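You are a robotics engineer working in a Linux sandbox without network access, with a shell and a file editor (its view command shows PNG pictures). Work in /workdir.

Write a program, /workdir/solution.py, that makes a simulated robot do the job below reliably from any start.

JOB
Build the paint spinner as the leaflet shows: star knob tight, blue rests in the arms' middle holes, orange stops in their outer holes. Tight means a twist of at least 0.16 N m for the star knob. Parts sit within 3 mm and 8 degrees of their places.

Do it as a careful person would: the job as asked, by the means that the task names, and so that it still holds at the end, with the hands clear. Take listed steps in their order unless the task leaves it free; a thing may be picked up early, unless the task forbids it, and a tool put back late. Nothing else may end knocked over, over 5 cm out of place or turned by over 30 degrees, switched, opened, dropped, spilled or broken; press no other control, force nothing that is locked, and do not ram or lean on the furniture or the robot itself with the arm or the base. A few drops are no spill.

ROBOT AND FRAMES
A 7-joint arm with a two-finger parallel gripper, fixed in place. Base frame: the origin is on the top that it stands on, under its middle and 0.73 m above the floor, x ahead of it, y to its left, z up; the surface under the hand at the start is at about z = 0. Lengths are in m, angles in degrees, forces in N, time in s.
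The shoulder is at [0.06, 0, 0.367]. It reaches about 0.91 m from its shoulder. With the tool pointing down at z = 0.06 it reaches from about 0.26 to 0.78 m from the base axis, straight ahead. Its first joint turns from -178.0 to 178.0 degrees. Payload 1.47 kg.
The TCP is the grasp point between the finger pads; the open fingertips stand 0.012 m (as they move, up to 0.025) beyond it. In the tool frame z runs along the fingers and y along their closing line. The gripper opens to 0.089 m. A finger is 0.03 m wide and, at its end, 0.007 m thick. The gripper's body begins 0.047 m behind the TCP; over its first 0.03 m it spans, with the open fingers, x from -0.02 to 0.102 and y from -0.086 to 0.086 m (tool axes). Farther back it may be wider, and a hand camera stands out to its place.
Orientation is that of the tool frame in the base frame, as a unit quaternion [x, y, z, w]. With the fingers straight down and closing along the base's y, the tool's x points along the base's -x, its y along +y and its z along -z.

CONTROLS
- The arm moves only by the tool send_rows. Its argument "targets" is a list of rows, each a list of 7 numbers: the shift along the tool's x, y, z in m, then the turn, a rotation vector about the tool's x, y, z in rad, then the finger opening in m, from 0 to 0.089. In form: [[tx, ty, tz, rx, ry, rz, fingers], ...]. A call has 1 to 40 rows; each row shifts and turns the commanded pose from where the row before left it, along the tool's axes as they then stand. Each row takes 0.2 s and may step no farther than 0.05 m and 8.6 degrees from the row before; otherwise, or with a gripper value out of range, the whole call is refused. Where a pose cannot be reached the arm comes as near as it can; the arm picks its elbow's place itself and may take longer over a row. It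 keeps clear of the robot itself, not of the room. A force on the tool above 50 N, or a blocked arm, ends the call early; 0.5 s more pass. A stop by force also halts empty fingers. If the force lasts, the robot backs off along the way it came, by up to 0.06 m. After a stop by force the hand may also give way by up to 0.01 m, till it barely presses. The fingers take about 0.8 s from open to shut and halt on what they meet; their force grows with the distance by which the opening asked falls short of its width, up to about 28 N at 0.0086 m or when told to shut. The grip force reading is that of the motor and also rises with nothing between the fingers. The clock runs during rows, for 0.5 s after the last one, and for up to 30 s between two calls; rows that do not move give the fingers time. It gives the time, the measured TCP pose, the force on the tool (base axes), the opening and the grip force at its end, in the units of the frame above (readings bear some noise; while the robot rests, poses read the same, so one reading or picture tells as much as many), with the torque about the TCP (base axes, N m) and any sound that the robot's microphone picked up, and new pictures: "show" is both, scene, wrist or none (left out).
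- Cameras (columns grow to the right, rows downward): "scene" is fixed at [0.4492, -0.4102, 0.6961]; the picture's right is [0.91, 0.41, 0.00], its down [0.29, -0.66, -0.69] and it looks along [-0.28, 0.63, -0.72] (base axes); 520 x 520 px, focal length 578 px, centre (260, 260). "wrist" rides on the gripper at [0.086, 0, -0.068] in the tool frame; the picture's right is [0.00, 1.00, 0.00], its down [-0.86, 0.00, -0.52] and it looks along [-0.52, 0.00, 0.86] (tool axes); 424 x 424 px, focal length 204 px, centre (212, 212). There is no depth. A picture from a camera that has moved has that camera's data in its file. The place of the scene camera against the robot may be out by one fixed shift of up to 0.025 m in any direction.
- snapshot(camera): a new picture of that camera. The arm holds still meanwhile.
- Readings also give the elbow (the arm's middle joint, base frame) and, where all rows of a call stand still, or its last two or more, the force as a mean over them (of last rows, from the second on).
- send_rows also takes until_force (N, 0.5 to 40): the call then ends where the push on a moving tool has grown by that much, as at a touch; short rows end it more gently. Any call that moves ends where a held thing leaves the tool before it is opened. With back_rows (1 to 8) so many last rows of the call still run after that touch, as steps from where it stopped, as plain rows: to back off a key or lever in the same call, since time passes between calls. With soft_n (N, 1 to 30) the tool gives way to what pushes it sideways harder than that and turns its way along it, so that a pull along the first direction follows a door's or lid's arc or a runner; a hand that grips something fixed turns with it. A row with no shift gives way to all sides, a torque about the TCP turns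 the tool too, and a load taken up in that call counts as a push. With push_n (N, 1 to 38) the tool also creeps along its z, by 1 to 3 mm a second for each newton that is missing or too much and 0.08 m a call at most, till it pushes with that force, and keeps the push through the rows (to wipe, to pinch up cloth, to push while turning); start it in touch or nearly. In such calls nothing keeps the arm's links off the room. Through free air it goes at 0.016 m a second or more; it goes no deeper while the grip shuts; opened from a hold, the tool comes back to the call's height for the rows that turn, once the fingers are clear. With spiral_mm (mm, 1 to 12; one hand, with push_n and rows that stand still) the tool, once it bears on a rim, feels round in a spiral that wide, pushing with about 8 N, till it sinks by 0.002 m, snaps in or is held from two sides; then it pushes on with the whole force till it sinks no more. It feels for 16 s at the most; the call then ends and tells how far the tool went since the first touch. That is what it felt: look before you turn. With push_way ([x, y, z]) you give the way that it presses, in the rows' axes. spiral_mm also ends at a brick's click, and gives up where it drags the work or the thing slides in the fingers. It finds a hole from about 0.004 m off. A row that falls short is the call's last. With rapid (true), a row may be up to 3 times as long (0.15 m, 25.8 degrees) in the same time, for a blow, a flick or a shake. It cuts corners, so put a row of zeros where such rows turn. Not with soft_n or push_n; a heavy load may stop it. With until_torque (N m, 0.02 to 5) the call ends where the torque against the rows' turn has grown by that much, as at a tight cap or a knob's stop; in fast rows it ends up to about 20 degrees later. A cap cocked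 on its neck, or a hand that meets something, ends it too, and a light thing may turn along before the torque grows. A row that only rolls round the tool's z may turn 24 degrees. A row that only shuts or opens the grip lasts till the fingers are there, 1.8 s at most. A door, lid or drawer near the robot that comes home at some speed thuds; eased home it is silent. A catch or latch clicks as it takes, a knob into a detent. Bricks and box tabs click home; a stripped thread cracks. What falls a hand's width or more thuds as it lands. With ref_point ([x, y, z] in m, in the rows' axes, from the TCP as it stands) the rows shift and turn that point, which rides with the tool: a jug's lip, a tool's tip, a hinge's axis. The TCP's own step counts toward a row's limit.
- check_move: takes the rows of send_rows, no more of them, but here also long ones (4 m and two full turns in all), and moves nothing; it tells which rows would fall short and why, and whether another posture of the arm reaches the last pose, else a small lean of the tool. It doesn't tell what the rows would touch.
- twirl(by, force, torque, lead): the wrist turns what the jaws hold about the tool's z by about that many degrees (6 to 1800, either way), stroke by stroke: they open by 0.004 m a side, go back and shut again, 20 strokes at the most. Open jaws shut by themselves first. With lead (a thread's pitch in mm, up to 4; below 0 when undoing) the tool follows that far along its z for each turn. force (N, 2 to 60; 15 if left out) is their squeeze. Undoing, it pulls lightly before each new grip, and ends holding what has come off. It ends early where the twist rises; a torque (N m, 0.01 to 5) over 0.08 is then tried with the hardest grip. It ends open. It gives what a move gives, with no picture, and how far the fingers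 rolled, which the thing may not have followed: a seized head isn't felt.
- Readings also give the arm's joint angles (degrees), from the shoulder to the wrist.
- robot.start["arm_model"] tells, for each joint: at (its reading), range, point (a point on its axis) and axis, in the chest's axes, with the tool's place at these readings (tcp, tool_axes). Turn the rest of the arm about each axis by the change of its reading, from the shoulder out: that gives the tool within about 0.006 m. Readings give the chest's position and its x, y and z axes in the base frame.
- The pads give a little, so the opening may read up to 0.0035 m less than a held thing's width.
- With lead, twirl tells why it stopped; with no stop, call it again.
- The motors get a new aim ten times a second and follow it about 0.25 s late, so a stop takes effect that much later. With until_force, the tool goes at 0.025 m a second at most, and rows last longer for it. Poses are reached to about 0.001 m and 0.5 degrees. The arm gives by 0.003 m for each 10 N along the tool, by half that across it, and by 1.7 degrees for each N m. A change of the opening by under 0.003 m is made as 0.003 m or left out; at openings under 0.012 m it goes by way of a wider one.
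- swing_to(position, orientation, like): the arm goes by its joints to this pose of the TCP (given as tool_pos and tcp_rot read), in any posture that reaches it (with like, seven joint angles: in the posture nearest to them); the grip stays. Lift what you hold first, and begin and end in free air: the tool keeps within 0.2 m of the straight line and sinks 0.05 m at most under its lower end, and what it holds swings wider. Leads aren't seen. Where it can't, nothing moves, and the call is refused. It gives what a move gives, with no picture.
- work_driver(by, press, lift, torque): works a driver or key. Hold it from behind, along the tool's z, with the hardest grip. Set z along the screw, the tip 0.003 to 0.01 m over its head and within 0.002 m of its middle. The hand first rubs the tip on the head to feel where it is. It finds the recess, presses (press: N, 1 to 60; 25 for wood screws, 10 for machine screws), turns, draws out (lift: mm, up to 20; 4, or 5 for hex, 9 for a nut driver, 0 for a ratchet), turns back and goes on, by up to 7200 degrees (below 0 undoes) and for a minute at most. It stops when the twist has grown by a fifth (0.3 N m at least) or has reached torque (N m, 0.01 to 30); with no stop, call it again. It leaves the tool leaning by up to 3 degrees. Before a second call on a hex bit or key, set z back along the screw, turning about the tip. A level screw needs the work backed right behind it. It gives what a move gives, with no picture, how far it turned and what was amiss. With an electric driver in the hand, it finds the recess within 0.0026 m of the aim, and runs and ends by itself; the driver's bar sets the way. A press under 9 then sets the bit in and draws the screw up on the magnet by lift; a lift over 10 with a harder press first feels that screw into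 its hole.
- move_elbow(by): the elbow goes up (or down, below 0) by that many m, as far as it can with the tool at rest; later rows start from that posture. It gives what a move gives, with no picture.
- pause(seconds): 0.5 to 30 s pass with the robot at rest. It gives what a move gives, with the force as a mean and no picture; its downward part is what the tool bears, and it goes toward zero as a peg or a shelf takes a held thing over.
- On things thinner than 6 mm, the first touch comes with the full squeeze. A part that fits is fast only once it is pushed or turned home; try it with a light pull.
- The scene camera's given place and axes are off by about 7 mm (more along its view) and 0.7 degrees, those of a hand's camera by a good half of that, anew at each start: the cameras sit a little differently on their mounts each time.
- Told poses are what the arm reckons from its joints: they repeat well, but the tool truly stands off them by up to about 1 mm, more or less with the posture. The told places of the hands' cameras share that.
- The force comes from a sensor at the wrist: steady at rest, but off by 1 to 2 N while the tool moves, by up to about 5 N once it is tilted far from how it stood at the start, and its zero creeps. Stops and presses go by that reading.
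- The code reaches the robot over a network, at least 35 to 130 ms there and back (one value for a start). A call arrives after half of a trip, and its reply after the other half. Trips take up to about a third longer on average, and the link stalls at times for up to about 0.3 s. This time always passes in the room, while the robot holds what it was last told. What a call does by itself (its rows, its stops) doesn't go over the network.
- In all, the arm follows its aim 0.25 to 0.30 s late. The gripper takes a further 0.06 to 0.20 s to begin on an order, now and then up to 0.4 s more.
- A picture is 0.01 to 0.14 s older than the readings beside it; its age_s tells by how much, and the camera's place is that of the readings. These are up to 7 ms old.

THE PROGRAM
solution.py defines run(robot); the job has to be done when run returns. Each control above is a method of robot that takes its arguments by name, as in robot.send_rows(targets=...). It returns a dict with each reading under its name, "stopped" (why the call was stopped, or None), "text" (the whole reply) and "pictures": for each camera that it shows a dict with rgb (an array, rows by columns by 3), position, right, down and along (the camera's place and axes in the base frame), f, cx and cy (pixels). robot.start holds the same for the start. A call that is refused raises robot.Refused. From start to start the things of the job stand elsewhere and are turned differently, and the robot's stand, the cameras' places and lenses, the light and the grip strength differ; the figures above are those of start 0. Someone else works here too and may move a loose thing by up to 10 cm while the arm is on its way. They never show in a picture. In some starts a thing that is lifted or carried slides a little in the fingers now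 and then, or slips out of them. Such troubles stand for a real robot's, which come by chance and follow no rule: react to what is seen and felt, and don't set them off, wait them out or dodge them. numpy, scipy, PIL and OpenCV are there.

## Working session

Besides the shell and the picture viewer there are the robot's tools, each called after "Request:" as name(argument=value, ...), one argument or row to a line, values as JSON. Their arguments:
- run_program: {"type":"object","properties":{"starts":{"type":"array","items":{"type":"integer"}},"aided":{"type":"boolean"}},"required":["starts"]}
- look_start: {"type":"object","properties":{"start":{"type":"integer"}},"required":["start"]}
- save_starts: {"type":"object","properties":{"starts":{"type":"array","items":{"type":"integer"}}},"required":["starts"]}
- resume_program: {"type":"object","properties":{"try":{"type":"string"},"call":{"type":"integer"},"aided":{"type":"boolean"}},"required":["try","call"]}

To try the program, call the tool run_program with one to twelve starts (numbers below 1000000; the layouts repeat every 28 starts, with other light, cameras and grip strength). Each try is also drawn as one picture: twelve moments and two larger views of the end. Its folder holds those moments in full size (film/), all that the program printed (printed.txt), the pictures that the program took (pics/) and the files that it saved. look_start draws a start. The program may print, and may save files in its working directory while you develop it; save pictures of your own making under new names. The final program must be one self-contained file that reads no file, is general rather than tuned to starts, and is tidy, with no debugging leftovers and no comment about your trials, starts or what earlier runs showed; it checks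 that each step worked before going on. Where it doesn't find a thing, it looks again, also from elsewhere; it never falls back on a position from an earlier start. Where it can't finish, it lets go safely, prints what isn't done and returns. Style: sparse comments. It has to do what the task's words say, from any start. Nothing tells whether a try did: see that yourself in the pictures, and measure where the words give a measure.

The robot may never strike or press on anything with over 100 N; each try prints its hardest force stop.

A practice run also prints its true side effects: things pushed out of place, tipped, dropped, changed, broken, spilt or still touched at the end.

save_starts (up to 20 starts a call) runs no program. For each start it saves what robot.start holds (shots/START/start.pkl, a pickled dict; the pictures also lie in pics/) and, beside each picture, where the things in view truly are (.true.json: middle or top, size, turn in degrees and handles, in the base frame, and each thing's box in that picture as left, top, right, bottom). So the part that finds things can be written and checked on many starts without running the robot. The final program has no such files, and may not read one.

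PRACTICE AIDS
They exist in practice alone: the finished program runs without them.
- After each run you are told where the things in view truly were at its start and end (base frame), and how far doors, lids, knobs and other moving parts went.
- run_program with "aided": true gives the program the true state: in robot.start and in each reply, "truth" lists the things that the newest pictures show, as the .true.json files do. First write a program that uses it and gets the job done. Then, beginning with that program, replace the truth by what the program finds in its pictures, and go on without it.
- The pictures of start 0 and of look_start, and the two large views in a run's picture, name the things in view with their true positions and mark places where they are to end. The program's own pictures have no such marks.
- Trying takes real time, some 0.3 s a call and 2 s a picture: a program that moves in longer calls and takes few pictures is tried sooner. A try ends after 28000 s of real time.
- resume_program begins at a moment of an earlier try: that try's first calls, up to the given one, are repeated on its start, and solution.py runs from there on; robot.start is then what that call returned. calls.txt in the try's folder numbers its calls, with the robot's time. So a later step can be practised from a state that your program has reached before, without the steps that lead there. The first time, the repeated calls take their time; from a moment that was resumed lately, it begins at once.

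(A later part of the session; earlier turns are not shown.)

```bash
cd /workdir; cat src/h_*.py
```

```text
# ---------------------------------------------------------------- building

ORDER = (BEARING, HUB, ARM, KNOB, REST, STOP)
PEG_HOLE = {REST: HOLES[1], STOP: HOLES[2]}
ARM_TOP = 0.072


def entry_of(shape):
    """The height of a part's underside where it meets the stud or its hole."""
    return ARM_TOP if shape in PEG_HOLE else STUD_TOP


def underside(shape, T):
    return carry(T, np.array([0 * Z, Z * shape.height]))[:, 2].min()


class Builder(Bench):
    def __init__(self, robot):
        super().__init__(robot)
        self.cross = 0.0
        self.surveyed = self.stocked = False

    def due(self):
        return next((shape for shape in ORDER if len(self.mounted(shape)) < STOCK[shape]), None)

    def seats(self, shape):
        """The poses in which the next part of a shape may be mounted, what it then rides on, and a cost for each."""
        centre = self.foot.T[:3, 3] + Z * SEAT[shape]
        if shape in PEG_HOLE:
            poses, bases = [], []
            for arm, side in itertools.product(self.mounted(ARM), (1, -1)):
                along = side * arm.T[:3, 0]
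                hole = (arm.middle + PEG_HOLE[shape] * along + 0.007 * arm.T[:3, 2] * np.sign(arm.T[2, 2])) * (1, 1, 0)
                if all(norm((peg.middle - hole)[:2]) > 0.012 for peg in self.mounted(shape)):
                    poses += list(pose(hole + Z * centre[2], Z * bearing_of(along)) @ SPINS[::2])
                    bases += [arm] * len(SPINS[::2])
            return np.array(poses), bases, np.resize(np.abs(SPINS[::2, 1, 0]), len(poses))
        if shape is ARM:
            hub, first = self.mounted(HUB)[0], self.mounted(ARM)
            poses = pose(centre, Z * bearing_of((first or [hub])[0].T[:3, 0])) @ SPINS[::6]
            poses = poses[1::2] @ pose(2 * ARM.middle, X * np.pi) if first else poses
            return poses, [hub] * len(poses), np.zeros(len(poses))
        poses = pose(centre, Z * self.cross) @ SPINS[::6 if shape is HUB else 1]
        return poses, [self.foot] * len(poses), np.zeros(len(poses))

    def seat_access(self, thing, grips, least=0.0012):
        shape = thing.shape
        places, _, costs = self.seats(shape)
        slack = 0.002 if shape in PEG_HOLE else 0
        rise = entry_of(shape) + 0.025 - SEAT[shape] - slack
        access = Access(WIDTH[shape], shifted(places, Z * slack), grips, self.room(thing), rise, costs, least)
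        access.cost += 10 * ramp(-access.tools[..., 2, 0], 0.5, 0.9)
        if shape is KNOB:
            access.cost[:, (grips[:, 2, 2] > -np.cos(rad(5))) | (np.abs(grips[:, 0, 3]) > 0.0035)] = np.inf
        return access

    def pick_access(self, thing, grips):
        on_spinner = underside(thing.shape, thing.T) > 0.02 and norm((thing.middle - self.foot.middle)[:2]) < 0.13
        rise = max(0.02, on_spinner * (entry_of(thing.shape) + 0.012 - underside(thing.shape, thing.T)))
        places, costs = alike(thing.shape, thing.T), 0
        if thing.shape is ARM:  # the closing fingers roll it into line
            rolls = np.repeat(rad([0, 8, -8, 16, -16]), 2)
            places = np.tile(places, (5, 1, 1)) @ pose(ARM.middle, np.outer(rolls, X)) @ pose(-ARM.middle)
            costs = 5 * np.abs(rolls)
        return Access(WIDTH[thing.shape], places, grips, self.room(thing), rise, costs)

    def free_spots(self, thing):
        """A few roomy places on the table, among the things that stand on it, or on the parts board."""
        corners = np.concatenate([carry(t.T, t.shape.points) for t in self.things if t.shape in GROUNDED])
        hull = cv2.convexHull(np.float32(corners[:, :2]))
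        spots = grid(np.arange(-0.3, 0.8, 0.02), np.arange(-0.8, 0.8, 0.02), [0]).T
        spots = spots[[cv2.pointPolygonTest(hull, (x, y), True) > 0.03 for x, y, _ in spots]]
        boards = self.all(PARTS_BOARD)
        gaps = np.min([solid.distance(spots + Z * z) for solid in STAND + self.room(thing, *boards) for z in (0.01, 0.06)], 0)
        for board in boards:
            outside = (np.abs(board.solids[0].local(spots)) - board.solids[0].half)[:, :2].max(1)
            spots[outside < 0, 2], gaps = PARTS_BOARD.height, np.minimum(gaps, np.abs(outside) + 0.02 * (outside < 0))
        merit = np.minimum(gaps, 0.09) - 0.25 * np.abs(norm(spots - SHOULDER) - 0.45) - (gaps < 0.045)
        chosen = []
        for spot in spots[np.argsort(-merit)[:(merit > -0.5).sum()]]:
            if len(chosen) < 3 and all(norm(spot - other) > 0.09 for other in chosen):
                chosen.append(spot)
        return chosen

    def resting_places(self, thing):
        """Groups of alike poses in which a thing may be put down, and a cost for each group."""
        shape = thing.shape
        if shape is ARM:
            return [(alike(shape, thing.home), 0)]
        ways = [(np.eye(4), 3 * (shape in PEG_HOLE))]
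        if shape is not BEARING:
            ways += [(turn @ spin(Y, rad(tilt)), 0) for turn in SPINS[::3] for tilt in ((75, 100) if shape is KNOB else (90,))]
        groups = []
        for spot, (way, cost) in itertools.product(self.free_spots(thing), ways):
            T = way @ pose(-shape.middle)
            poses = alike(shape, shifted(T, spot - Z * carry(T, shape.points)[:, 2].min()))
            groups.append((poses[::1 if shape is HUB else 2 if way[2, 2] > 0.5 else 12], cost))
        return groups

    def rest_access(self, thing, groups, grips, least=0.0012):
        if not groups:
            raise Trouble(f"no room to put the {thing.shape.name} down")
        places, costs = zip(*[(T, cost) for poses, cost in groups for T in poses])
        return Access(WIDTH[thing.shape], shifted(np.array(places), Z * 0.002), grips, self.room(thing), 0.025, costs, least)

    def approach(self, access, choose):
        """Travels to the start of the cheapest way in that the arm can follow; returns its (place, grip)."""
        for _ in range(8):
            grip = choose()
            if grip is None:
                break
            i = access.best(grip)
            if not self.held:
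                self.arm.fingers(access.opening[i])
            if self.arm.travel(access.q[i]) and self.arm.can_follow(way_out(access.tools[i], access.rise)[0], access.tools[i]):
                return i
            access.cost[norm(access.q - access.q[i]) < 0.15] = np.inf
        return None

    def leave(self, rise):
        lifted, away = way_out(self.arm.T, rise)
        self.arm.go(lifted, 0.008)
        self.arm.go(away)

    def grasp(self, thing, access, choose):
        """Closes the fingers on a thing; returns the chosen (place, grip)."""
        i = self.approach(access, choose)
        if i is None:
            raise Trouble(f"no way to take the {thing.shape.name}")
        before = thing.T
        self.confirm(thing)
        change = thing.T @ inverse(before)
        tool = change @ access.tools[i]
        self.retreat = way_out(tool, access.rise)[0]
        if self.arm.feel(self.retreat, 0.005, 8) or self.arm.feel(shifted(tool, Z * 0.004), 0.004, 6):
            raise Trouble(f"the fingers met something on their way to the {thing.shape.name}")
        self.arm.settle(shifted(tool, Z * 0.004), 0.0006)
        if self.arm.feel(tool, 0.002, 5):
            self.arm.line(shifted(self.arm.T, Z * 0.001))
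        self.arm.fingers(0)
        if abs(self.arm.opening - access.width) > 0.0045:
            self.arm.fingers(access.opening[i])
            raise Trouble(f"the fingers missed the {thing.shape.name}")
        drift = (inverse(self.arm.T) @ tool)[:3, 3] * (1, 0, 1)
        self.grip = pose(drift) @ inverse(access.tools[i]) @ access.places[i[0]]
        return i

    def pick(self, thing, access, choose):
        if underside(thing.shape, thing.T) < 0.03:
            thing.home = thing.T
        _, grip = self.grasp(thing, access, choose)
        self.held, self.arm.load = thing, carry_balls(self.grip, thing.shape.balls)
        self.leave(access.rise)
        self.retreat = None
        return grip

    def release(self, rise):
        thing, self.held = self.held, None
        thing.T, self.arm.load = self.arm.T @ self.grip, self.arm.load[:0]
        self.arm.fingers(max(self.arm.order, self.arm.opening + 0.008))
        self.leave(rise)
        self.retreat = None

    def holding(self):
        """Whether the thing that was picked is still between the fingers; if not, it is looked for anew."""
        if self.held and self.arm.opening < 0.4 * WIDTH[self.held.shape]:
            self.held, self.arm.load, self.stocked = None, self.arm.load[:0], False
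        return bool(self.held)

    def measure_grip(self, view):
        """Fits the held thing's pose in the hand, allowing for its having slid or swung."""
        if not self.holding():
            raise Moved("the part slipped out of the fingers")
        shape, blockers, tool = self.held.shape, self.blockers(self.held), view.tool
        pad = pose(Z * (fingertip(self.arm.opening) - 0.006))
        x, z, pitch = grid((0, -0.005, 0.005), (0, -0.004, 0.004, 0.009), rad([0, -8, 8, -18, 18, -32, 32]))
        slipped = tool @ pad @ pose(np.c_[x, 0 * x, z], np.outer(pitch, Y)) @ inverse(pad) @ self.grip
        spread = (0.004, 0.04, 0.004) if shape is ARM else (0.03, 0.04, 0.04)
        poses = refine(shape, slipped, [view], blockers, stiffness((0.0015, 0.0008, 0.0012), spread, tool), (5, 4, 3, 2, 2))
        scores, merits = judge(shape, poses, [view], blockers)
        best = scores.argmax() if scores.max() > scores[0] + 0.08 else 0
        if scores[best] < 0.2:
            raise Trouble(f"the {shape.name} can't be made out in the hand")
        self.grip, self.held.T = inverse(tool) @ poses[best], poses[best]
        self.arm.load = carry_balls(self.grip, shape.balls)

    def put_down(self, groups):
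        thing = self.held
        access = self.rest_access(thing, groups, self.grip[None], -0.001)
        i = self.approach(access, lambda: cheapest(0, access))
        if i is None:
            raise Trouble(f"no way to put the {thing.shape.name} down")
        self.retreat = way_out(access.tools[i], access.rise)[0]
        if not self.arm.feel(self.retreat, 0.005, 4) and not self.arm.feel(shifted(access.tools[i], Z * 0.005), 0.003, 3):
            self.arm.feel(shifted(access.tools[i], -Z * 0.006), 0.001, 2)
        self.release(access.rise)

    def regrasp(self, thing, grips, costs, pick, seat):
        """Puts a thing down in the pose from which the fewest and easiest grips lead to its seat."""
        groups = self.resting_places(thing)
        rest = self.rest_access(thing, groups, grips)
        for end in (pick, seat, rest):
            end.check(np.flatnonzero(~end.checked))
        ends = np.cumsum([len(poses) for poses, _ in groups])
        there = np.array([cost.min(0) for cost in np.split(rest.cost, ends[:-1])])
        onward = (there + costs + seat.cost.min(0)).min(1)
        for _ in range(2):
            onward = np.minimum(onward, 5 + (there + costs + (there + onward[:, None]).min(0)).min(1))
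        options = there + onward[:, None]
        grip = self.pick(thing, pick, lambda: cheapest(costs + options.min(0), pick))
        self.measure_grip(self.view())
        self.put_down([(poses, cost) for (poses, _), cost in zip(groups, options[:, grip]) if np.isfinite(cost)])

    def fetch(self, thing):
        """Picks a part up with a grip in which it can be mounted."""
        grips, costs = holds_on(thing.shape)
        for _ in range(4):
            self.locate(thing)
            if thing.shape is ARM and (thing.T[2, 2] < 0) != bool(self.mounted(ARM)):
                raise Trouble("this arm lies the other way up")
            pick, seat = self.pick_access(thing, grips), self.seat_access(thing, grips)
            if cheapest(costs, pick, seat) is not None:
                return self.pick(thing, pick, lambda: cheapest(costs, pick, seat))
            self.regrasp(thing, grips, costs, pick, seat)
        raise Trouble(f"no grip serves to mount the {thing.shape.name}")

    def hover(self):
        """Brings the held part over a seat and measures both; returns the seat's number."""
        for _ in range(4):
            access = self.seat_access(self.held, self.grip[None], -0.0005)
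            i = self.approach(access, lambda: cheapest(0, access))
            if i is None:
                break
            self.retreat = None
            if not self.arm.feel(way_out(access.tools[i], access.rise)[0], 0.005, 5):
                view, before = self.view(), self.seats(self.held.shape)[0][i[0]]
                self.measure_grip(view)
                if self.follow_spinner([view], 0.0015):
                    tool = self.seats(self.held.shape)[0][i[0]] @ inverse(self.grip)
                    if self.arm.miss(shifted(tool, Z * access.rise)) < 0.009:
                        return i[0]
                    continue
            self.arm.go(shifted(self.arm.T, Z * 0.04))
            self.measure_spinner()
        raise Trouble(f"no way to bring the {self.held.shape.name} to its seat")

    def height_over(self, seat):
        return ((self.arm.T @ self.grip)[2, 3] - seat[2, 3])

    def lower(self, seat, offset):
        """Lowers the held part onto a seat; tells whether it got there."""
        shape, arm = self.held.shape, self.arm
        tool, entry = shifted(seat, offset) @ inverse(self.grip), entry_of(shape) - SEAT[shape]
        self.retreat = shifted(tool, Z * (entry + 0.025))
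        above = shifted(tool, Z * (entry + (0.007 if shape in PEG_HOLE else 0.004)))
        if arm.feel(above, 0.004, 4):
            return False
        arm.settle(above, 0.0003)
        if shape is KNOB:
            return arm.feel(tool, 0.001, 3) and self.height_over(seat) < entry + 0.002
        if shape in PEG_HOLE:
            arm.feel(shifted(tool, -Z * 0.001), 0.0015, 2.5)
            return self.height_over(seat) < 0.0032
        touched = arm.feel(shifted(tool, Z * (entry - 0.016)), 0.0015, 3)
        if touched and self.height_over(seat) > entry - 0.005:
            return False
        for turn in rad([0, 0, 2, -4, 6, -8, 10, -12]):
            if touched:
                arm.robot.pause(seconds=0.5)
                give = np.clip(np.array(arm.reply["contact_force"]) * (1, 1, 0) * 2e-4, -0.001, 0.001)
                about = pose(seat[:3, 3], Z * turn * (shape is ARM)) @ pose(-seat[:3, 3])
                arm.line(shifted(about @ arm.T, give + Z * 0.002))
            touched = arm.feel(shifted(arm.T, -Z * max(0, self.height_over(seat) - 0.004)), 0.003, 4) \
                or arm.feel(shifted(arm.T, -Z * (self.height_over(seat) + 0.001)), 0.0015, 3)
            if self.height_over(seat) < 0.003:
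                return True
        return False

    def tighten(self):
        for _ in range(7):
            reply = self.arm.note(self.robot.twirl(by=720, lead=1.25, torque=0.25))
            self.arm.order = self.arm.opening
            if "rose to the torque" in reply["text"]:
                return True
        return False

    def find_on_seat(self, thing, seat, views):
        """Measures how high a part sits over its seat; None if it is not there at all."""
        shape, blockers = thing.shape, self.blockers(thing)
        starts = nudged(shape, seat, np.outer((0, 0.003, 0.006, 0.009, 0.013, 0.018, 0.026, 0.038, 0.05), np.eye(6)[2]))
        poses = refine(shape, starts, views, blockers, stiffness((0.0008, 0.0008, 0.0015), (0.02, 0.02, 0.05)), (4, 3, 2, 2))
        scores = judge(shape, poses, views, blockers)[0]
        best = scores.argmax() if scores.max() > scores[0] + 0.05 else 0
        if scores[best] > 0.25:
            thing.T = poses[best]
            return thing.T[2, 3] - seat[2, 3]
        return None

    def seat_of(self, thing, base):
        """Where a part that was let go over its base belongs, as the base now stands."""
        shape = thing.shape
        if shape in PEG_HOLE:
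            side = np.sign((thing.middle - base.middle) @ base.T[:3, 0])
            up = base.T if base.T[2, 2] > 0 else base.T @ pose(2 * ARM.middle, X * np.pi)
            return up @ pose((side * PEG_HOLE[shape], 0, ARM.height - PIN))
        T = levelled(shape, thing.T)
        return shifted(T, self.foot.T[:3, 3] + Z * SEAT[shape] + shape.middle - carry(T, shape.middle[None])[0])

    def sits(self, thing, base, views):
        if not self.follow_spinner(views, 0.0015):
            return False
        height = self.find_on_seat(thing, self.seat_of(thing, base), views)
        return height is not None and abs(height) < 0.0022

    def mount_part(self, thing):
        shape = thing.shape
        self.fetch(thing)
        for along, across in ((0, 0), (0, 0), (1, 0), (-1, 0), (0, 1), (0, -1)):
            i = self.hover()
            seats, bases, _ = self.seats(shape)
            side = unit(self.arm.T[:3, 1] * (1, 1, 0))
            if self.lower(seats[i], 0.0018 * (along * np.cross(side, Z) + across * side)):
                break
            self.back_off()
        else:
            raise Trouble(f"the {shape.name} does not go in")
        tight = shape is not KNOB or self.tighten()
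        self.release(entry_of(shape) + 0.02 - SEAT[shape])
        if not tight:
            raise Trouble("the star knob does not come tight")
        if not (shape in PEG_HOLE and self.sits(thing, bases[i], [self.view()])):
            if not self.sits(thing, bases[i], self.measure_spinner(thing)):
                raise Moved(f"the {shape.name} does not sit in its place")
        thing.base = bases[i]

    def spinner_gaps(self, centres, yaws):
        """The room that the finished spinner, and the hand over it, would have with each centre and turn."""
        spoke = np.r_[balls((0.03, 0, 0.066), (0.112, 0, 0.066), 0.017, 5), [[0.11, 0, 0.105, 0.02], [0.1, 0, 0.15, 0.03]]]
        ring = carry_balls(SPINS[::2], np.array([[0.09, 0, 0.19, 0.03]])).reshape(-1, 4)
        outline = np.r_[carry_balls(SPINS[::6], spoke).reshape(-1, 4), ring]
        return clearance(carry_balls(pose(centres, np.outer(yaws, Z)), outline), STAND + self.leaflet + self.cloths, 0.04)

    def sites(self):
        """Shifts of the foot, each with its best turn of the cross, best first."""
        here, rotor = self.foot.T[:3, 3] * (1, 1, 0), self.mounted(ARM) or self.mounted(HUB)
        far, way = np.c_[[0, 0], grid(np.r_[np.arange(0.016, 0.05, 0.0075), np.arange(0.06, 0.17, 0.015)], rad(np.arange(0, 360, 15)))]
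        shifts = far[:, None] * heading(way)
        loose = [thing for thing in self.things if thing is not self.foot and not thing.base]
        path = np.array([balls(here + Z * 0.005, here + shift + Z * 0.005, FOOT.radius, 6) for shift in shifts])
        gaps = np.array([clearance(path, [solid]) for solid in solids_of(loose) + self.cloths + self.leaflet + STAND[1:2]])
        squeeze = (np.minimum(0.008, gaps[:, :1]) - gaps).max(0)
        effort = 4 + 20 * far + 300 * np.maximum(squeeze, 0) + 6 * (norm(here + shifts - self.foot.home[:3, 3]) > 0.048)
        effort = np.where(squeeze > 0.006, np.inf, effort * (far > 0))

        yaws = np.array([bearing_of(rotor[0].T[:3, 0])]) if rotor else rad(np.arange(0, 90, 5))
        centres, turns = np.repeat(here + shifts, len(yaws), 0), np.tile(yaws, len(shifts))
        gaps = self.spinner_gaps(centres, turns)
        cost = 40 * ramp(gaps, 0.004, -0.02) + 9 * ramp(gaps, 0.018, 0.002) ** 2 + ramp(gaps, 0.04, 0)
        tips = centres[:, None] + HOLES[2] * heading(turns[:, None] + np.arange(4) * np.pi / 2)
        cost += 8 * ramp(norm(tips - SHOULDER).min(1), 0.24, 0.1) ** 2 + 10 * ramp(norm(tips - SHOULDER).max(1), 0.68, 0.78)
        for thing in loose:
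            if thing.shape in (KNOB, REST, STOP):
                cost += 4 * ramp(norm((tips - thing.middle)[..., :2]).min(1), 0.07, 0.02) ** 2
        cost = cost.reshape(len(shifts), len(yaws)) + effort[:, None]
        return [(shifts[i], yaws[cost[i].argmin()]) for i in np.argsort(cost.min(1))]

    def make_room(self):
        """Slides the foot if the arms would not have room where it stands."""
        for _ in range(3):
            if self.sites()[0][0].any():
                self.measure_spinner()
            for shift, self.cross in self.sites():
                if not shift.any():
                    return
                if self.slide_foot(shift):
                    break

    def slide_foot(self, shift):
        """Drags the foot by its spindle; tells whether there was a grip for that."""
        foot = self.foot
        top = max([0.04] + [SEAT[thing.shape] + thing.shape.height for thing in self.mounted(BEARING, HUB, ARM)])
        width, band = (WIDTH[KNOB], (0.086, 0.095)) if self.mounted(KNOB) else (WIDTH[FOOT], (top, STUD_TOP))
        grips, costs = round_holds(width, band, (band[0] + 0.008, band[1] - 0.005), bearing_of(shift) + rad([45, 90, 135, -45, -90, -135]))
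        costs = costs + 3 * np.abs(grips[:, 0, :3] @ unit(shift))
        grips, solids = grips @ pose(-foot.T[:3, 3]) @ foot.T, self.room(foot, *self.mounted())
        riders = solids_of(self.mounted(), *self.mounted(KNOB)) + foot.solids[:2]
        ends = [Access(width, shifted(foot.T, by)[None], grips, solids + [solid.moved(pose(by)) for solid in riders],
                       STUD_TOP + 0.02 - band[0]) for by in (0 * shift, shift)]
        if cheapest(costs, *ends) is None:
            return False
        self.grasp(foot, ends[0], lambda: cheapest(costs, *ends))
        start = self.arm.T
        self.arm.line(shifted(start, Z * 0.003))  # takes some of its weight off the table
        self.arm.feel(shifted(start, shift + Z * 0.003), 0.002, 30)
        self.arm.fingers(width + 0.018)
        self.move(foot, shifted(foot.T, (self.arm.T - start)[:3, 3] * (1, 1, 0)))
        self.leave(ends[0].rise)
        self.retreat = None
        self.measure_spinner()
        return True

    def back_off(self):
        """Leaves a tight place straight upward."""
        if self.retreat is not None and self.retreat[2, 3] > self.arm.T[2, 3]:
            self.arm.line(shifted(self.arm.T, Z * (self.retreat[2, 3] - self.arm.T[2, 3])), 0.008)
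        self.retreat = None

    def recover(self):
        """Ends with the hand empty and in free air."""
        self.back_off()
        self.arm.note(self.robot.pause(seconds=1))
        if self.holding():
            self.put_down(self.resting_places(self.held))

    def next_part(self, shape):
        loose = [thing for thing in self.all(shape) if not thing.base]
        if not loose:
            raise Moved(f"a {shape.name} is missing")
        if shape is ARM:
            return min(loose, key=lambda thing: thing.tries + 1.5 * ((thing.T[2, 2] < 0) != bool(self.mounted(ARM))))
        return min(loose, key=lambda thing: (thing.tries, round(thing.T[2, 2], 1), -norm(thing.middle - self.foot.middle)))

    def inspect(self):
        """Looks the finished spinner over; tells whether all pegs still sit in it."""
        views = self.measure_spinner()
        views += self.look_round(self.foot, 2, 0.24, views)
        for thing in self.mounted(REST, STOP):
            if not self.sits(thing, thing.base, views):
                thing.base, self.stocked = None, False
        return self.due() is None

    def step(self):
        """Does the next thing that is due; tells whether the job is done."""
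        if not self.surveyed:
            self.arm.line(shifted(self.arm.T, Z * max(0, 0.37 - self.arm.T[2, 3])))
        if not self.stocked:
            views = self.take_stock()
            if not self.surveyed:
                self.learn_camera(views)
            self.surveyed = self.stocked = True
        shape = self.due()
        if shape is None:
            return self.inspect()
        if shape is not KNOB:
            self.make_room()
        thing = self.next_part(shape)
        thing.tries += 1
        self.mount_part(thing)
        return False

    def build(self):
        self.retreat, troubles = None, 0
        while troubles < 30:
            try:
                if self.held or self.retreat is not None:
                    self.recover()
                if self.step():
                    break
            except (Trouble, self.robot.Refused) as trouble:
                print(f"Trying again: {trouble}")
                self.stocked &= not isinstance(trouble, Moved)
                troubles += 1
        self.finish()

    def finish(self):
        try:
            self.recover()
        except (Trouble, self.robot.Refused):
            self.arm.feel(shifted(self.arm.T, -Z * self.arm.T[2, 3]), 0.003, 3)
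            self.arm.fingers(self.arm.opening + 0.01)
        self.arm.line(shifted(self.arm.T, Z * max(0, 0.25 - self.arm.T[2, 3])))
        missing = [f"{STOCK[shape] - len(self.mounted(shape))} {shape.name}" for shape in ORDER
                   if len(self.mounted(shape)) < STOCK[shape]]
        print(f"Not mounted: {', '.join(missing)}." if missing else "The paint spinner is built.")


def run(robot):
    Builder(robot).build()
```

```bash
cd /workdir; cat dev/hook.py dev/rlib.py dev/vlib.py dev/t24.py; ls runs dev
```

```text
# ================================================================ development only
import pickle, time, copy, os
np.set_printoptions(precision=1, suppress=True, linewidth=200)
KIND={'spinner foot':FOOT,'thrust bearing':BEARING,'spinner hub':HUB,'spinner arm':ARM,'star knob':KNOB,'blue canvas rest':REST,'orange canvas stop':STOP,'spinner parts board':PARTS_BOARD,'peg board':PEG_BOARD}
SHAPES={s.name:s for s in KIND.values()}
Shape.__reduce__=lambda s:(SHAPES.get,(s.name,))
class Proxy:
    def __init__(s,robot):
        s.r=robot; s.start=robot.start; s.Refused=robot.Refused; s.n=0; s.log=[]; s.truth=robot.start.get('truth') or []; s.t=0
    def __getattr__(s,name):
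        f=getattr(s.r,name)
        def call(**k):
            s.n+=1
            try: r=f(**k)
            except s.Refused as e:
                print('   REFUSED',s.n,name,str(e)[:150]); s.log.append((name,k,str(e))); raise
            if name=='snapshot': s.truth=r.get('truth') or []
            s.t=r.get('time_s',s.t)
            keep=dict(r)
            if r.get('pictures'): keep['pictures']={c:{**p,'rgb':cv2.imencode('.png',p['rgb'])[1]} for c,p in r['pictures'].items()}
            s.log.append((name,k,keep))
            if r.get('stopped') and (VERBOSE or 'changed by as much' not in r['stopped']): print('   stop',s.n,name,r['stopped'][:90],r.get('contact_force'),r.get('tool_pos'))
            if name=='twirl': print('   twirl',r['tool_pos'],r['width'],r['text'].split('chest axes')[1].split('\n',1)[-1].replace('\n','; ')[:200])
            return r
        return call
VERBOSE=True
def err(b,th,T=None):
    T=th.T if T is None else T
    m=carry(T,th.shape.middle[None])[0]
    c=[t for t in b.robot.truth if KIND.get(t['name']) is th.shape]
    if not c: return f'at {m*1000} tilt {np.degrees(tilt_of(T)):.0f}'
    t=min(c,key=lambda t:norm(np.array(t['centre'])-m))
    out=f"err {(m-t['centre'])*1000} tilt {np.degrees(tilt_of(T)):.0f}/{t['tilt']}"
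    if th.shape in (ARM,HUB): out+=f" yaw {wrap(np.degrees(bearing_of(T[:3,0]))-t['yaw'],360/th.shape.turns):.1f}"
    return out+f" true {np.array(t['centre'])*1000}"
def say(b,*a): print(f'[{b.robot.n} {b.robot.t:.0f}s cpu{time.process_time():.0f}]',*a,flush=True)
def after(cls,name,tell):
    f=getattr(cls,name)
    def g(self,*a,**k):
        r=f(self,*a,**k); tell(self,r,*a,**k); return r
    setattr(cls,name,g)
def hold_text(b):
    T=b.arm.T; g=b.grip
    return f"tool az {np.degrees(bearing_of(T[:3,0])):.0f} lean {np.degrees(np.arcsin(T[2,0])):.0f} side {np.degrees(np.arcsin(T[2,1])):.0f} grip {g[:3,3]*1000} pitch {np.degrees(np.arctan2(g[0,2],-g[2,2])):.1f} w {b.arm.opening}"
after(Bench,'take_stock',lambda b,r:say(b,'stock',{s.name[:6]:len(b.all(s)) for s in STOCK if len(b.all(s))!=STOCK[s]},'leaflet',len(b.leaflet),'cloths',len(b.cloths)))
after(Bench,'learn_camera',lambda b,r,*a:say(b,'camera',(inverse(CAMERA)@b.mount)[:3,3]*1000,np.degrees(turn_of(inverse(CAMERA)@b.mount))))
after(Bench,'identify',lambda b,r,th,v:say(b,' identify',th.shape.name,len(v),f'{r[1]:.2f}',err(b,th,r[0])))
after(Bench,'confirm',lambda b,r,th:say(b,' confirm',err(b,th)))
after(Bench,'follow_spinner',lambda b,r,v,s:say(b,' spinner',len(v),r,'|'.join(err(b,t).split(' true')[0] for t in [b.foot]+(b.mounted(ARM) or b.mounted(HUB)))))
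after(Builder,'grasp',lambda b,r,th,*a:say(b,' grasp',th.shape.name,hold_text(b)))
after(Builder,'measure_grip',lambda b,r,v:say(b,' in hand',f'{agreement(b.held.shape,b.held.T,[v],b.blockers(b.held)):.2f}',err(b,b.held).split(' true')[0],hold_text(b)))
after(Builder,'lower',lambda b,r,seat,off:say(b,' lower',r,f'{b.height_over(seat)*1000:.1f}',b.arm.reply['contact_force'],off*1000))
after(Builder,'find_on_seat',lambda b,r,th,seat,v:say(b,' seat',th.shape.name,None if r is None else round(r*1000,1),f'{agreement(th.shape,th.T,v,b.blockers(th)):.2f}',err(b,th)))
after(Builder,'slide_foot',lambda b,r,s:r and say(b,' slid',s*1000,round(np.degrees(b.cross)),err(b,b.foot)))
after(Builder,'put_down',lambda b,r,*a:say(b,' put down',hold_text(b)))
after(Builder,'mount_part',lambda b,r,th:say(b,'MOUNTED',th.shape.name))
STATE=('mount','balance','things','leaflet','cloths','held','grip','surveys','cross','surveyed','stocked')
STATES={}
_step=Builder.step
def step(b):
    STATES[b.robot.n]=pickle.dumps({k:(None if getattr(b,k) is UNSEEN else [(t.shape.name,t.T,b.things.index(t.base) if t.base else None,t.home,t.tries) for t in b.things] if k=='things' else [(s.T,s.half,s.round) for s in getattr(b,k)] if k in('leaflet','cloths') else getattr(b,k)) for k in STATE if k!='held'})
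    if b.robot.n>STOP_AT: raise KeyboardInterrupt
    return _step(b)
Builder.step=step
def restore(b,blob):
    d=pickle.loads(blob)
    for k,v in d.items():
        if k=='things':
            b.things=[Thing(SHAPES[n],T) for n,T,*_ in v]
            for t,(n,T,base,home,tries) in zip(b.things,v): t.base,t.home,t.tries=None if base is None else b.things[base],home,tries
        elif k in('leaflet','cloths'): setattr(b,k,UNSEEN if v is None else [Solid(*s) for s in v])
        else: setattr(b,k,v)
RESUME=None; STOP_AT=3000
def run(robot):
    p=Proxy(robot)
    if RESUME:
        old=pickle.load(open(f'/workdir/runs/{RESUME[0]}/rec.pkl','rb'))
        last=[r for n,k,r in old['log'][:RESUME[1]] if isinstance(r,dict) and 'tool_pos' in r][-1]
        p.start={**last,'pictures':old['start']['pictures']}; p.n=RESUME[1]; p.log=old['log'][:p.n]
    b=Builder(p)
    if RESUME: restore(b,old['states'][RESUME[1]]); b.arm.order=b.arm.opening
    try: b.build()
    except KeyboardInterrupt: pass
    finally:
        pickle.dump(dict(start=dict(p.start),log=p.log,states=STATES),open('rec.pkl','wb'))
        say(b,'END pictures',sum(n=='snapshot' for n,_,_ in p.log))
exec(open('dev/vlib.py').read())
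_tp=true_pose
exec(compile(open('dev/hook.py').read(),'dev/hook.py','exec'))
class Rec:
    def __init__(s,name):
        d=pickle.load(open(f'runs/{name}/rec.pkl','rb')); s.log,s.states,s.start=d['log'],d['states'],d['start']
    def reply(s,n):
        r=s.log[n-1][2]
        if isinstance(r,dict) and r.get('pictures'): r={**r,'pictures':{c:{**p,'rgb':cv2.imdecode(p['rgb'],1)} for c,p in r['pictures'].items()}}
        return r
    def last(s,n): return ([s.start]+[r for _,_,r in s.log[:n] if isinstance(r,dict) and 'tool_pos' in r])[-1]
    def snaps(s,a=0,b=None): return [i+1 for i,(n,_,_) in enumerate(s.log) if n=='snapshot' and a<=i+1<=(b or 1e9)]
    def bench(s,n):
        """builder in the state of the last step at or before call n, with a robot that replays from there"""
        k=max(k for k in s.states if k<=n); rec=s
        class Robot:
            class Refused(Exception): pass
            start={**s.last(k),'pictures':s.start['pictures']}; n=k
            def __getattr__(r,name):
                def call(**kw):
                    r.n+=1
                    if r.n>len(rec.log) or rec.log[r.n-1][0]!=name: print('diverged',r.n,name); raise KeyboardInterrupt
                    if isinstance(rec.log[r.n-1][2],str): raise r.Refused(rec.log[r.n-1][2])
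                    return rec.reply(r.n)
                return call
        p=Proxy(Robot()); p.n=k; b=Builder(p); restore(b,s.states[k]); return b
    def view(s,n,b):
        l=s.last(n); return View(s.reply(n)['pictures']['wrist'],pose(l['tool_pos'],Rotation.from_quat(l['tcp_rot']).as_rotvec()),l['width'],b.mount,b.balance)
    def truth(s,n,shape,near):
        return _tp(min((t for t in s.log[n-1][2]['truth'] if KIND.get(t['name']) is shape),key=lambda t:norm(np.array(t['centre'])-near)))
import glob,pickle,time,sys,os,warnings
for _f in sorted(glob.glob('src/*.py')): exec(compile(open(_f).read(),_f,'exec'))
from PIL import Image, ImageDraw
np.set_printoptions(precision=2,suppress=True,linewidth=200)
MOUNTS=pickle.load(open('dev/mounts_c.pkl','rb')) if os.path.exists('dev/mounts_c.pkl') else {}
SETS=sorted(glob.glob('runs/00[89]_start*/data.pkl'),key=lambda f:int(f.split('start')[1].split('/')[0]))
def sno(f): return int(f.split('start')[1].split('/')[0])
KIND={'spinner foot':FOOT,'thrust bearing':BEARING,'spinner hub':HUB,'spinner arm':ARM,'star knob':KNOB,'blue canvas rest':REST,'orange canvas stop':STOP,'spinner parts board':PARTS_BOARD,'peg board':PEG_BOARD}
def true_pose(t):
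    sh=KIND[t['name']]; yaw=rad(t['yaw']+(90 if 'board' in t['name'] else 30 if 'knob' in t['name'] else 0))
    return pose(t['centre'],Z*yaw)@spin(X,rad(t['tilt']))@pose(-sh.middle)
def load(f,mount=None,bal=None):
    d=pickle.load(open(f,'rb')); m=(MOUNTS.get(f,CAMERA) if mount is None else mount).copy()
    if bal is None: bal=grey_balance([s['pic'] for s in d['shots'][:8]]) if 'grey_balance' in globals() else np.ones(3)
    for s in d['shots']: s['view']=View(s['pic'],s['T'],s['w'],m,bal)
    d['mount']=m; return d
def overlay(view,items,blockers=(),size=280,half=None,gamma=0.7):
    sh,T=items[0]; c=carry(T,sh.middle[None]); uv=view.pixels(c)[0][0]; z=carry(inverse(view.camera),c)[0,2]
    r=half or max(sh.radius*2,sh.height)*0.8/z*204; k=size/2/r
    A=np.array([[k,0,size/2-k*uv[0]],[0,k,size/2-k*uv[1]]])
    im=cv2.warpAffine(view.fine,A,(size,size),flags=cv2.INTER_CUBIC); im=np.ascontiguousarray((np.clip(im/255,0,1)**gamma*255).astype('u1'))
    for sh,T in items:
        m=Match(sh,T[None],view,list(blockers),2); s=m.support*np.exp(-(m.offset/1.2)**2)
        for p,q in zip(m.uv@A[:,:2].T+A[:,2],s): cv2.circle(im,(int(p[0]*8),int(p[1]*8)),8,(0,255,0) if q>0.3 else (255,0,255),-1,shift=3)
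    return im
def sheet(tiles,cols=6,name='pics/m.png'):
    h,w=tiles[0].shape[:2]; W=Image.new('RGB',(w*cols,h*((len(tiles)+cols-1)//cols)))
    for k,t in enumerate(tiles): W.paste(Image.fromarray(t),(k%cols*w,k//cols*h))
    W.save(name)
exec(open('dev/rlib.py').read())
r=Rec('016_start1'); b=r.bench(323); print(b.balance); tiles=[]
for n,sh,near in [(n,REST,(.336,.023,.027)) for n in (321,323,325,331)]+[(n,REST,(.318,.187,.09)) for n in (341,351,353,355)]+[(271,KNOB,(.25,.22,.12)),(285,KNOB,(.25,.22,.12))]:
    if n not in r.snaps(): print('no',n,r.snaps(n-3,n+3)); continue
    v=r.view(n,b); T=r.truth(n,sh,near); T=refine(sh,T[None],[v],[],stiffness(.001,.02),(3,2,2))[0]
    tiles.append(overlay(v,[(sh,T)],size=300)); print(n,agreement(sh,T,[v],[]),v.colours(v.pixels(carry(T,sh.middle[None]))[0]))
tiles+= [cv2.resize(r.reply(n)['pictures']['wrist']['rgb'],(300,300)) for n in (341,353)]
sheet(tiles,4)
dev:
cal1.py
collect.py
crop.py
e1.py
e2.py
e3.py
e4.py
hook.py
mk.sh
mont.py
mounts.pkl
mounts_c.pkl
p1.py
p2.py
p3.py
rlib.py
room0.pkl
room11.pkl
room13.pkl
room14.pkl
room16.pkl
room17.pkl
room19.pkl
room2.pkl
room20.pkl
room22.pkl
room23.pkl
room27.pkl
room3.pkl
room9.pkl
shapefit.py
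sheet.py
stock0.pkl
stock11.pkl
stock13.pkl
stock14.pkl
stock16.pkl
stock17.pkl
stock19.pkl
stock2.pkl
stock20.pkl
stock22.pkl
stock23.pkl
stock27.pkl
stock3.pkl
stock9.pkl
t1.py
t10.py
t11.py
t12.py
t13.py
t14.py
t2.py
t20.py
t21.py
t22.py
t23.py
t24.py
t3.py
t4.py
t5.py
t6.py
t7.py
t8.py
t9.py
vlib.py
xlib.py

runs:
002_start1
004_start7
005_start0
006_start7
007_start7
008_start16
008_start23
009_start0
009_start11
009_start13
009_start14
009_start17
009_start19
009_start2
009_start20
009_start22
009_start27
009_start3
009_start9
010_start7
011_start1
012_start1
013_start1
014_start0
015_start1
016_start0
016_start1
017_start1
017_start2
```

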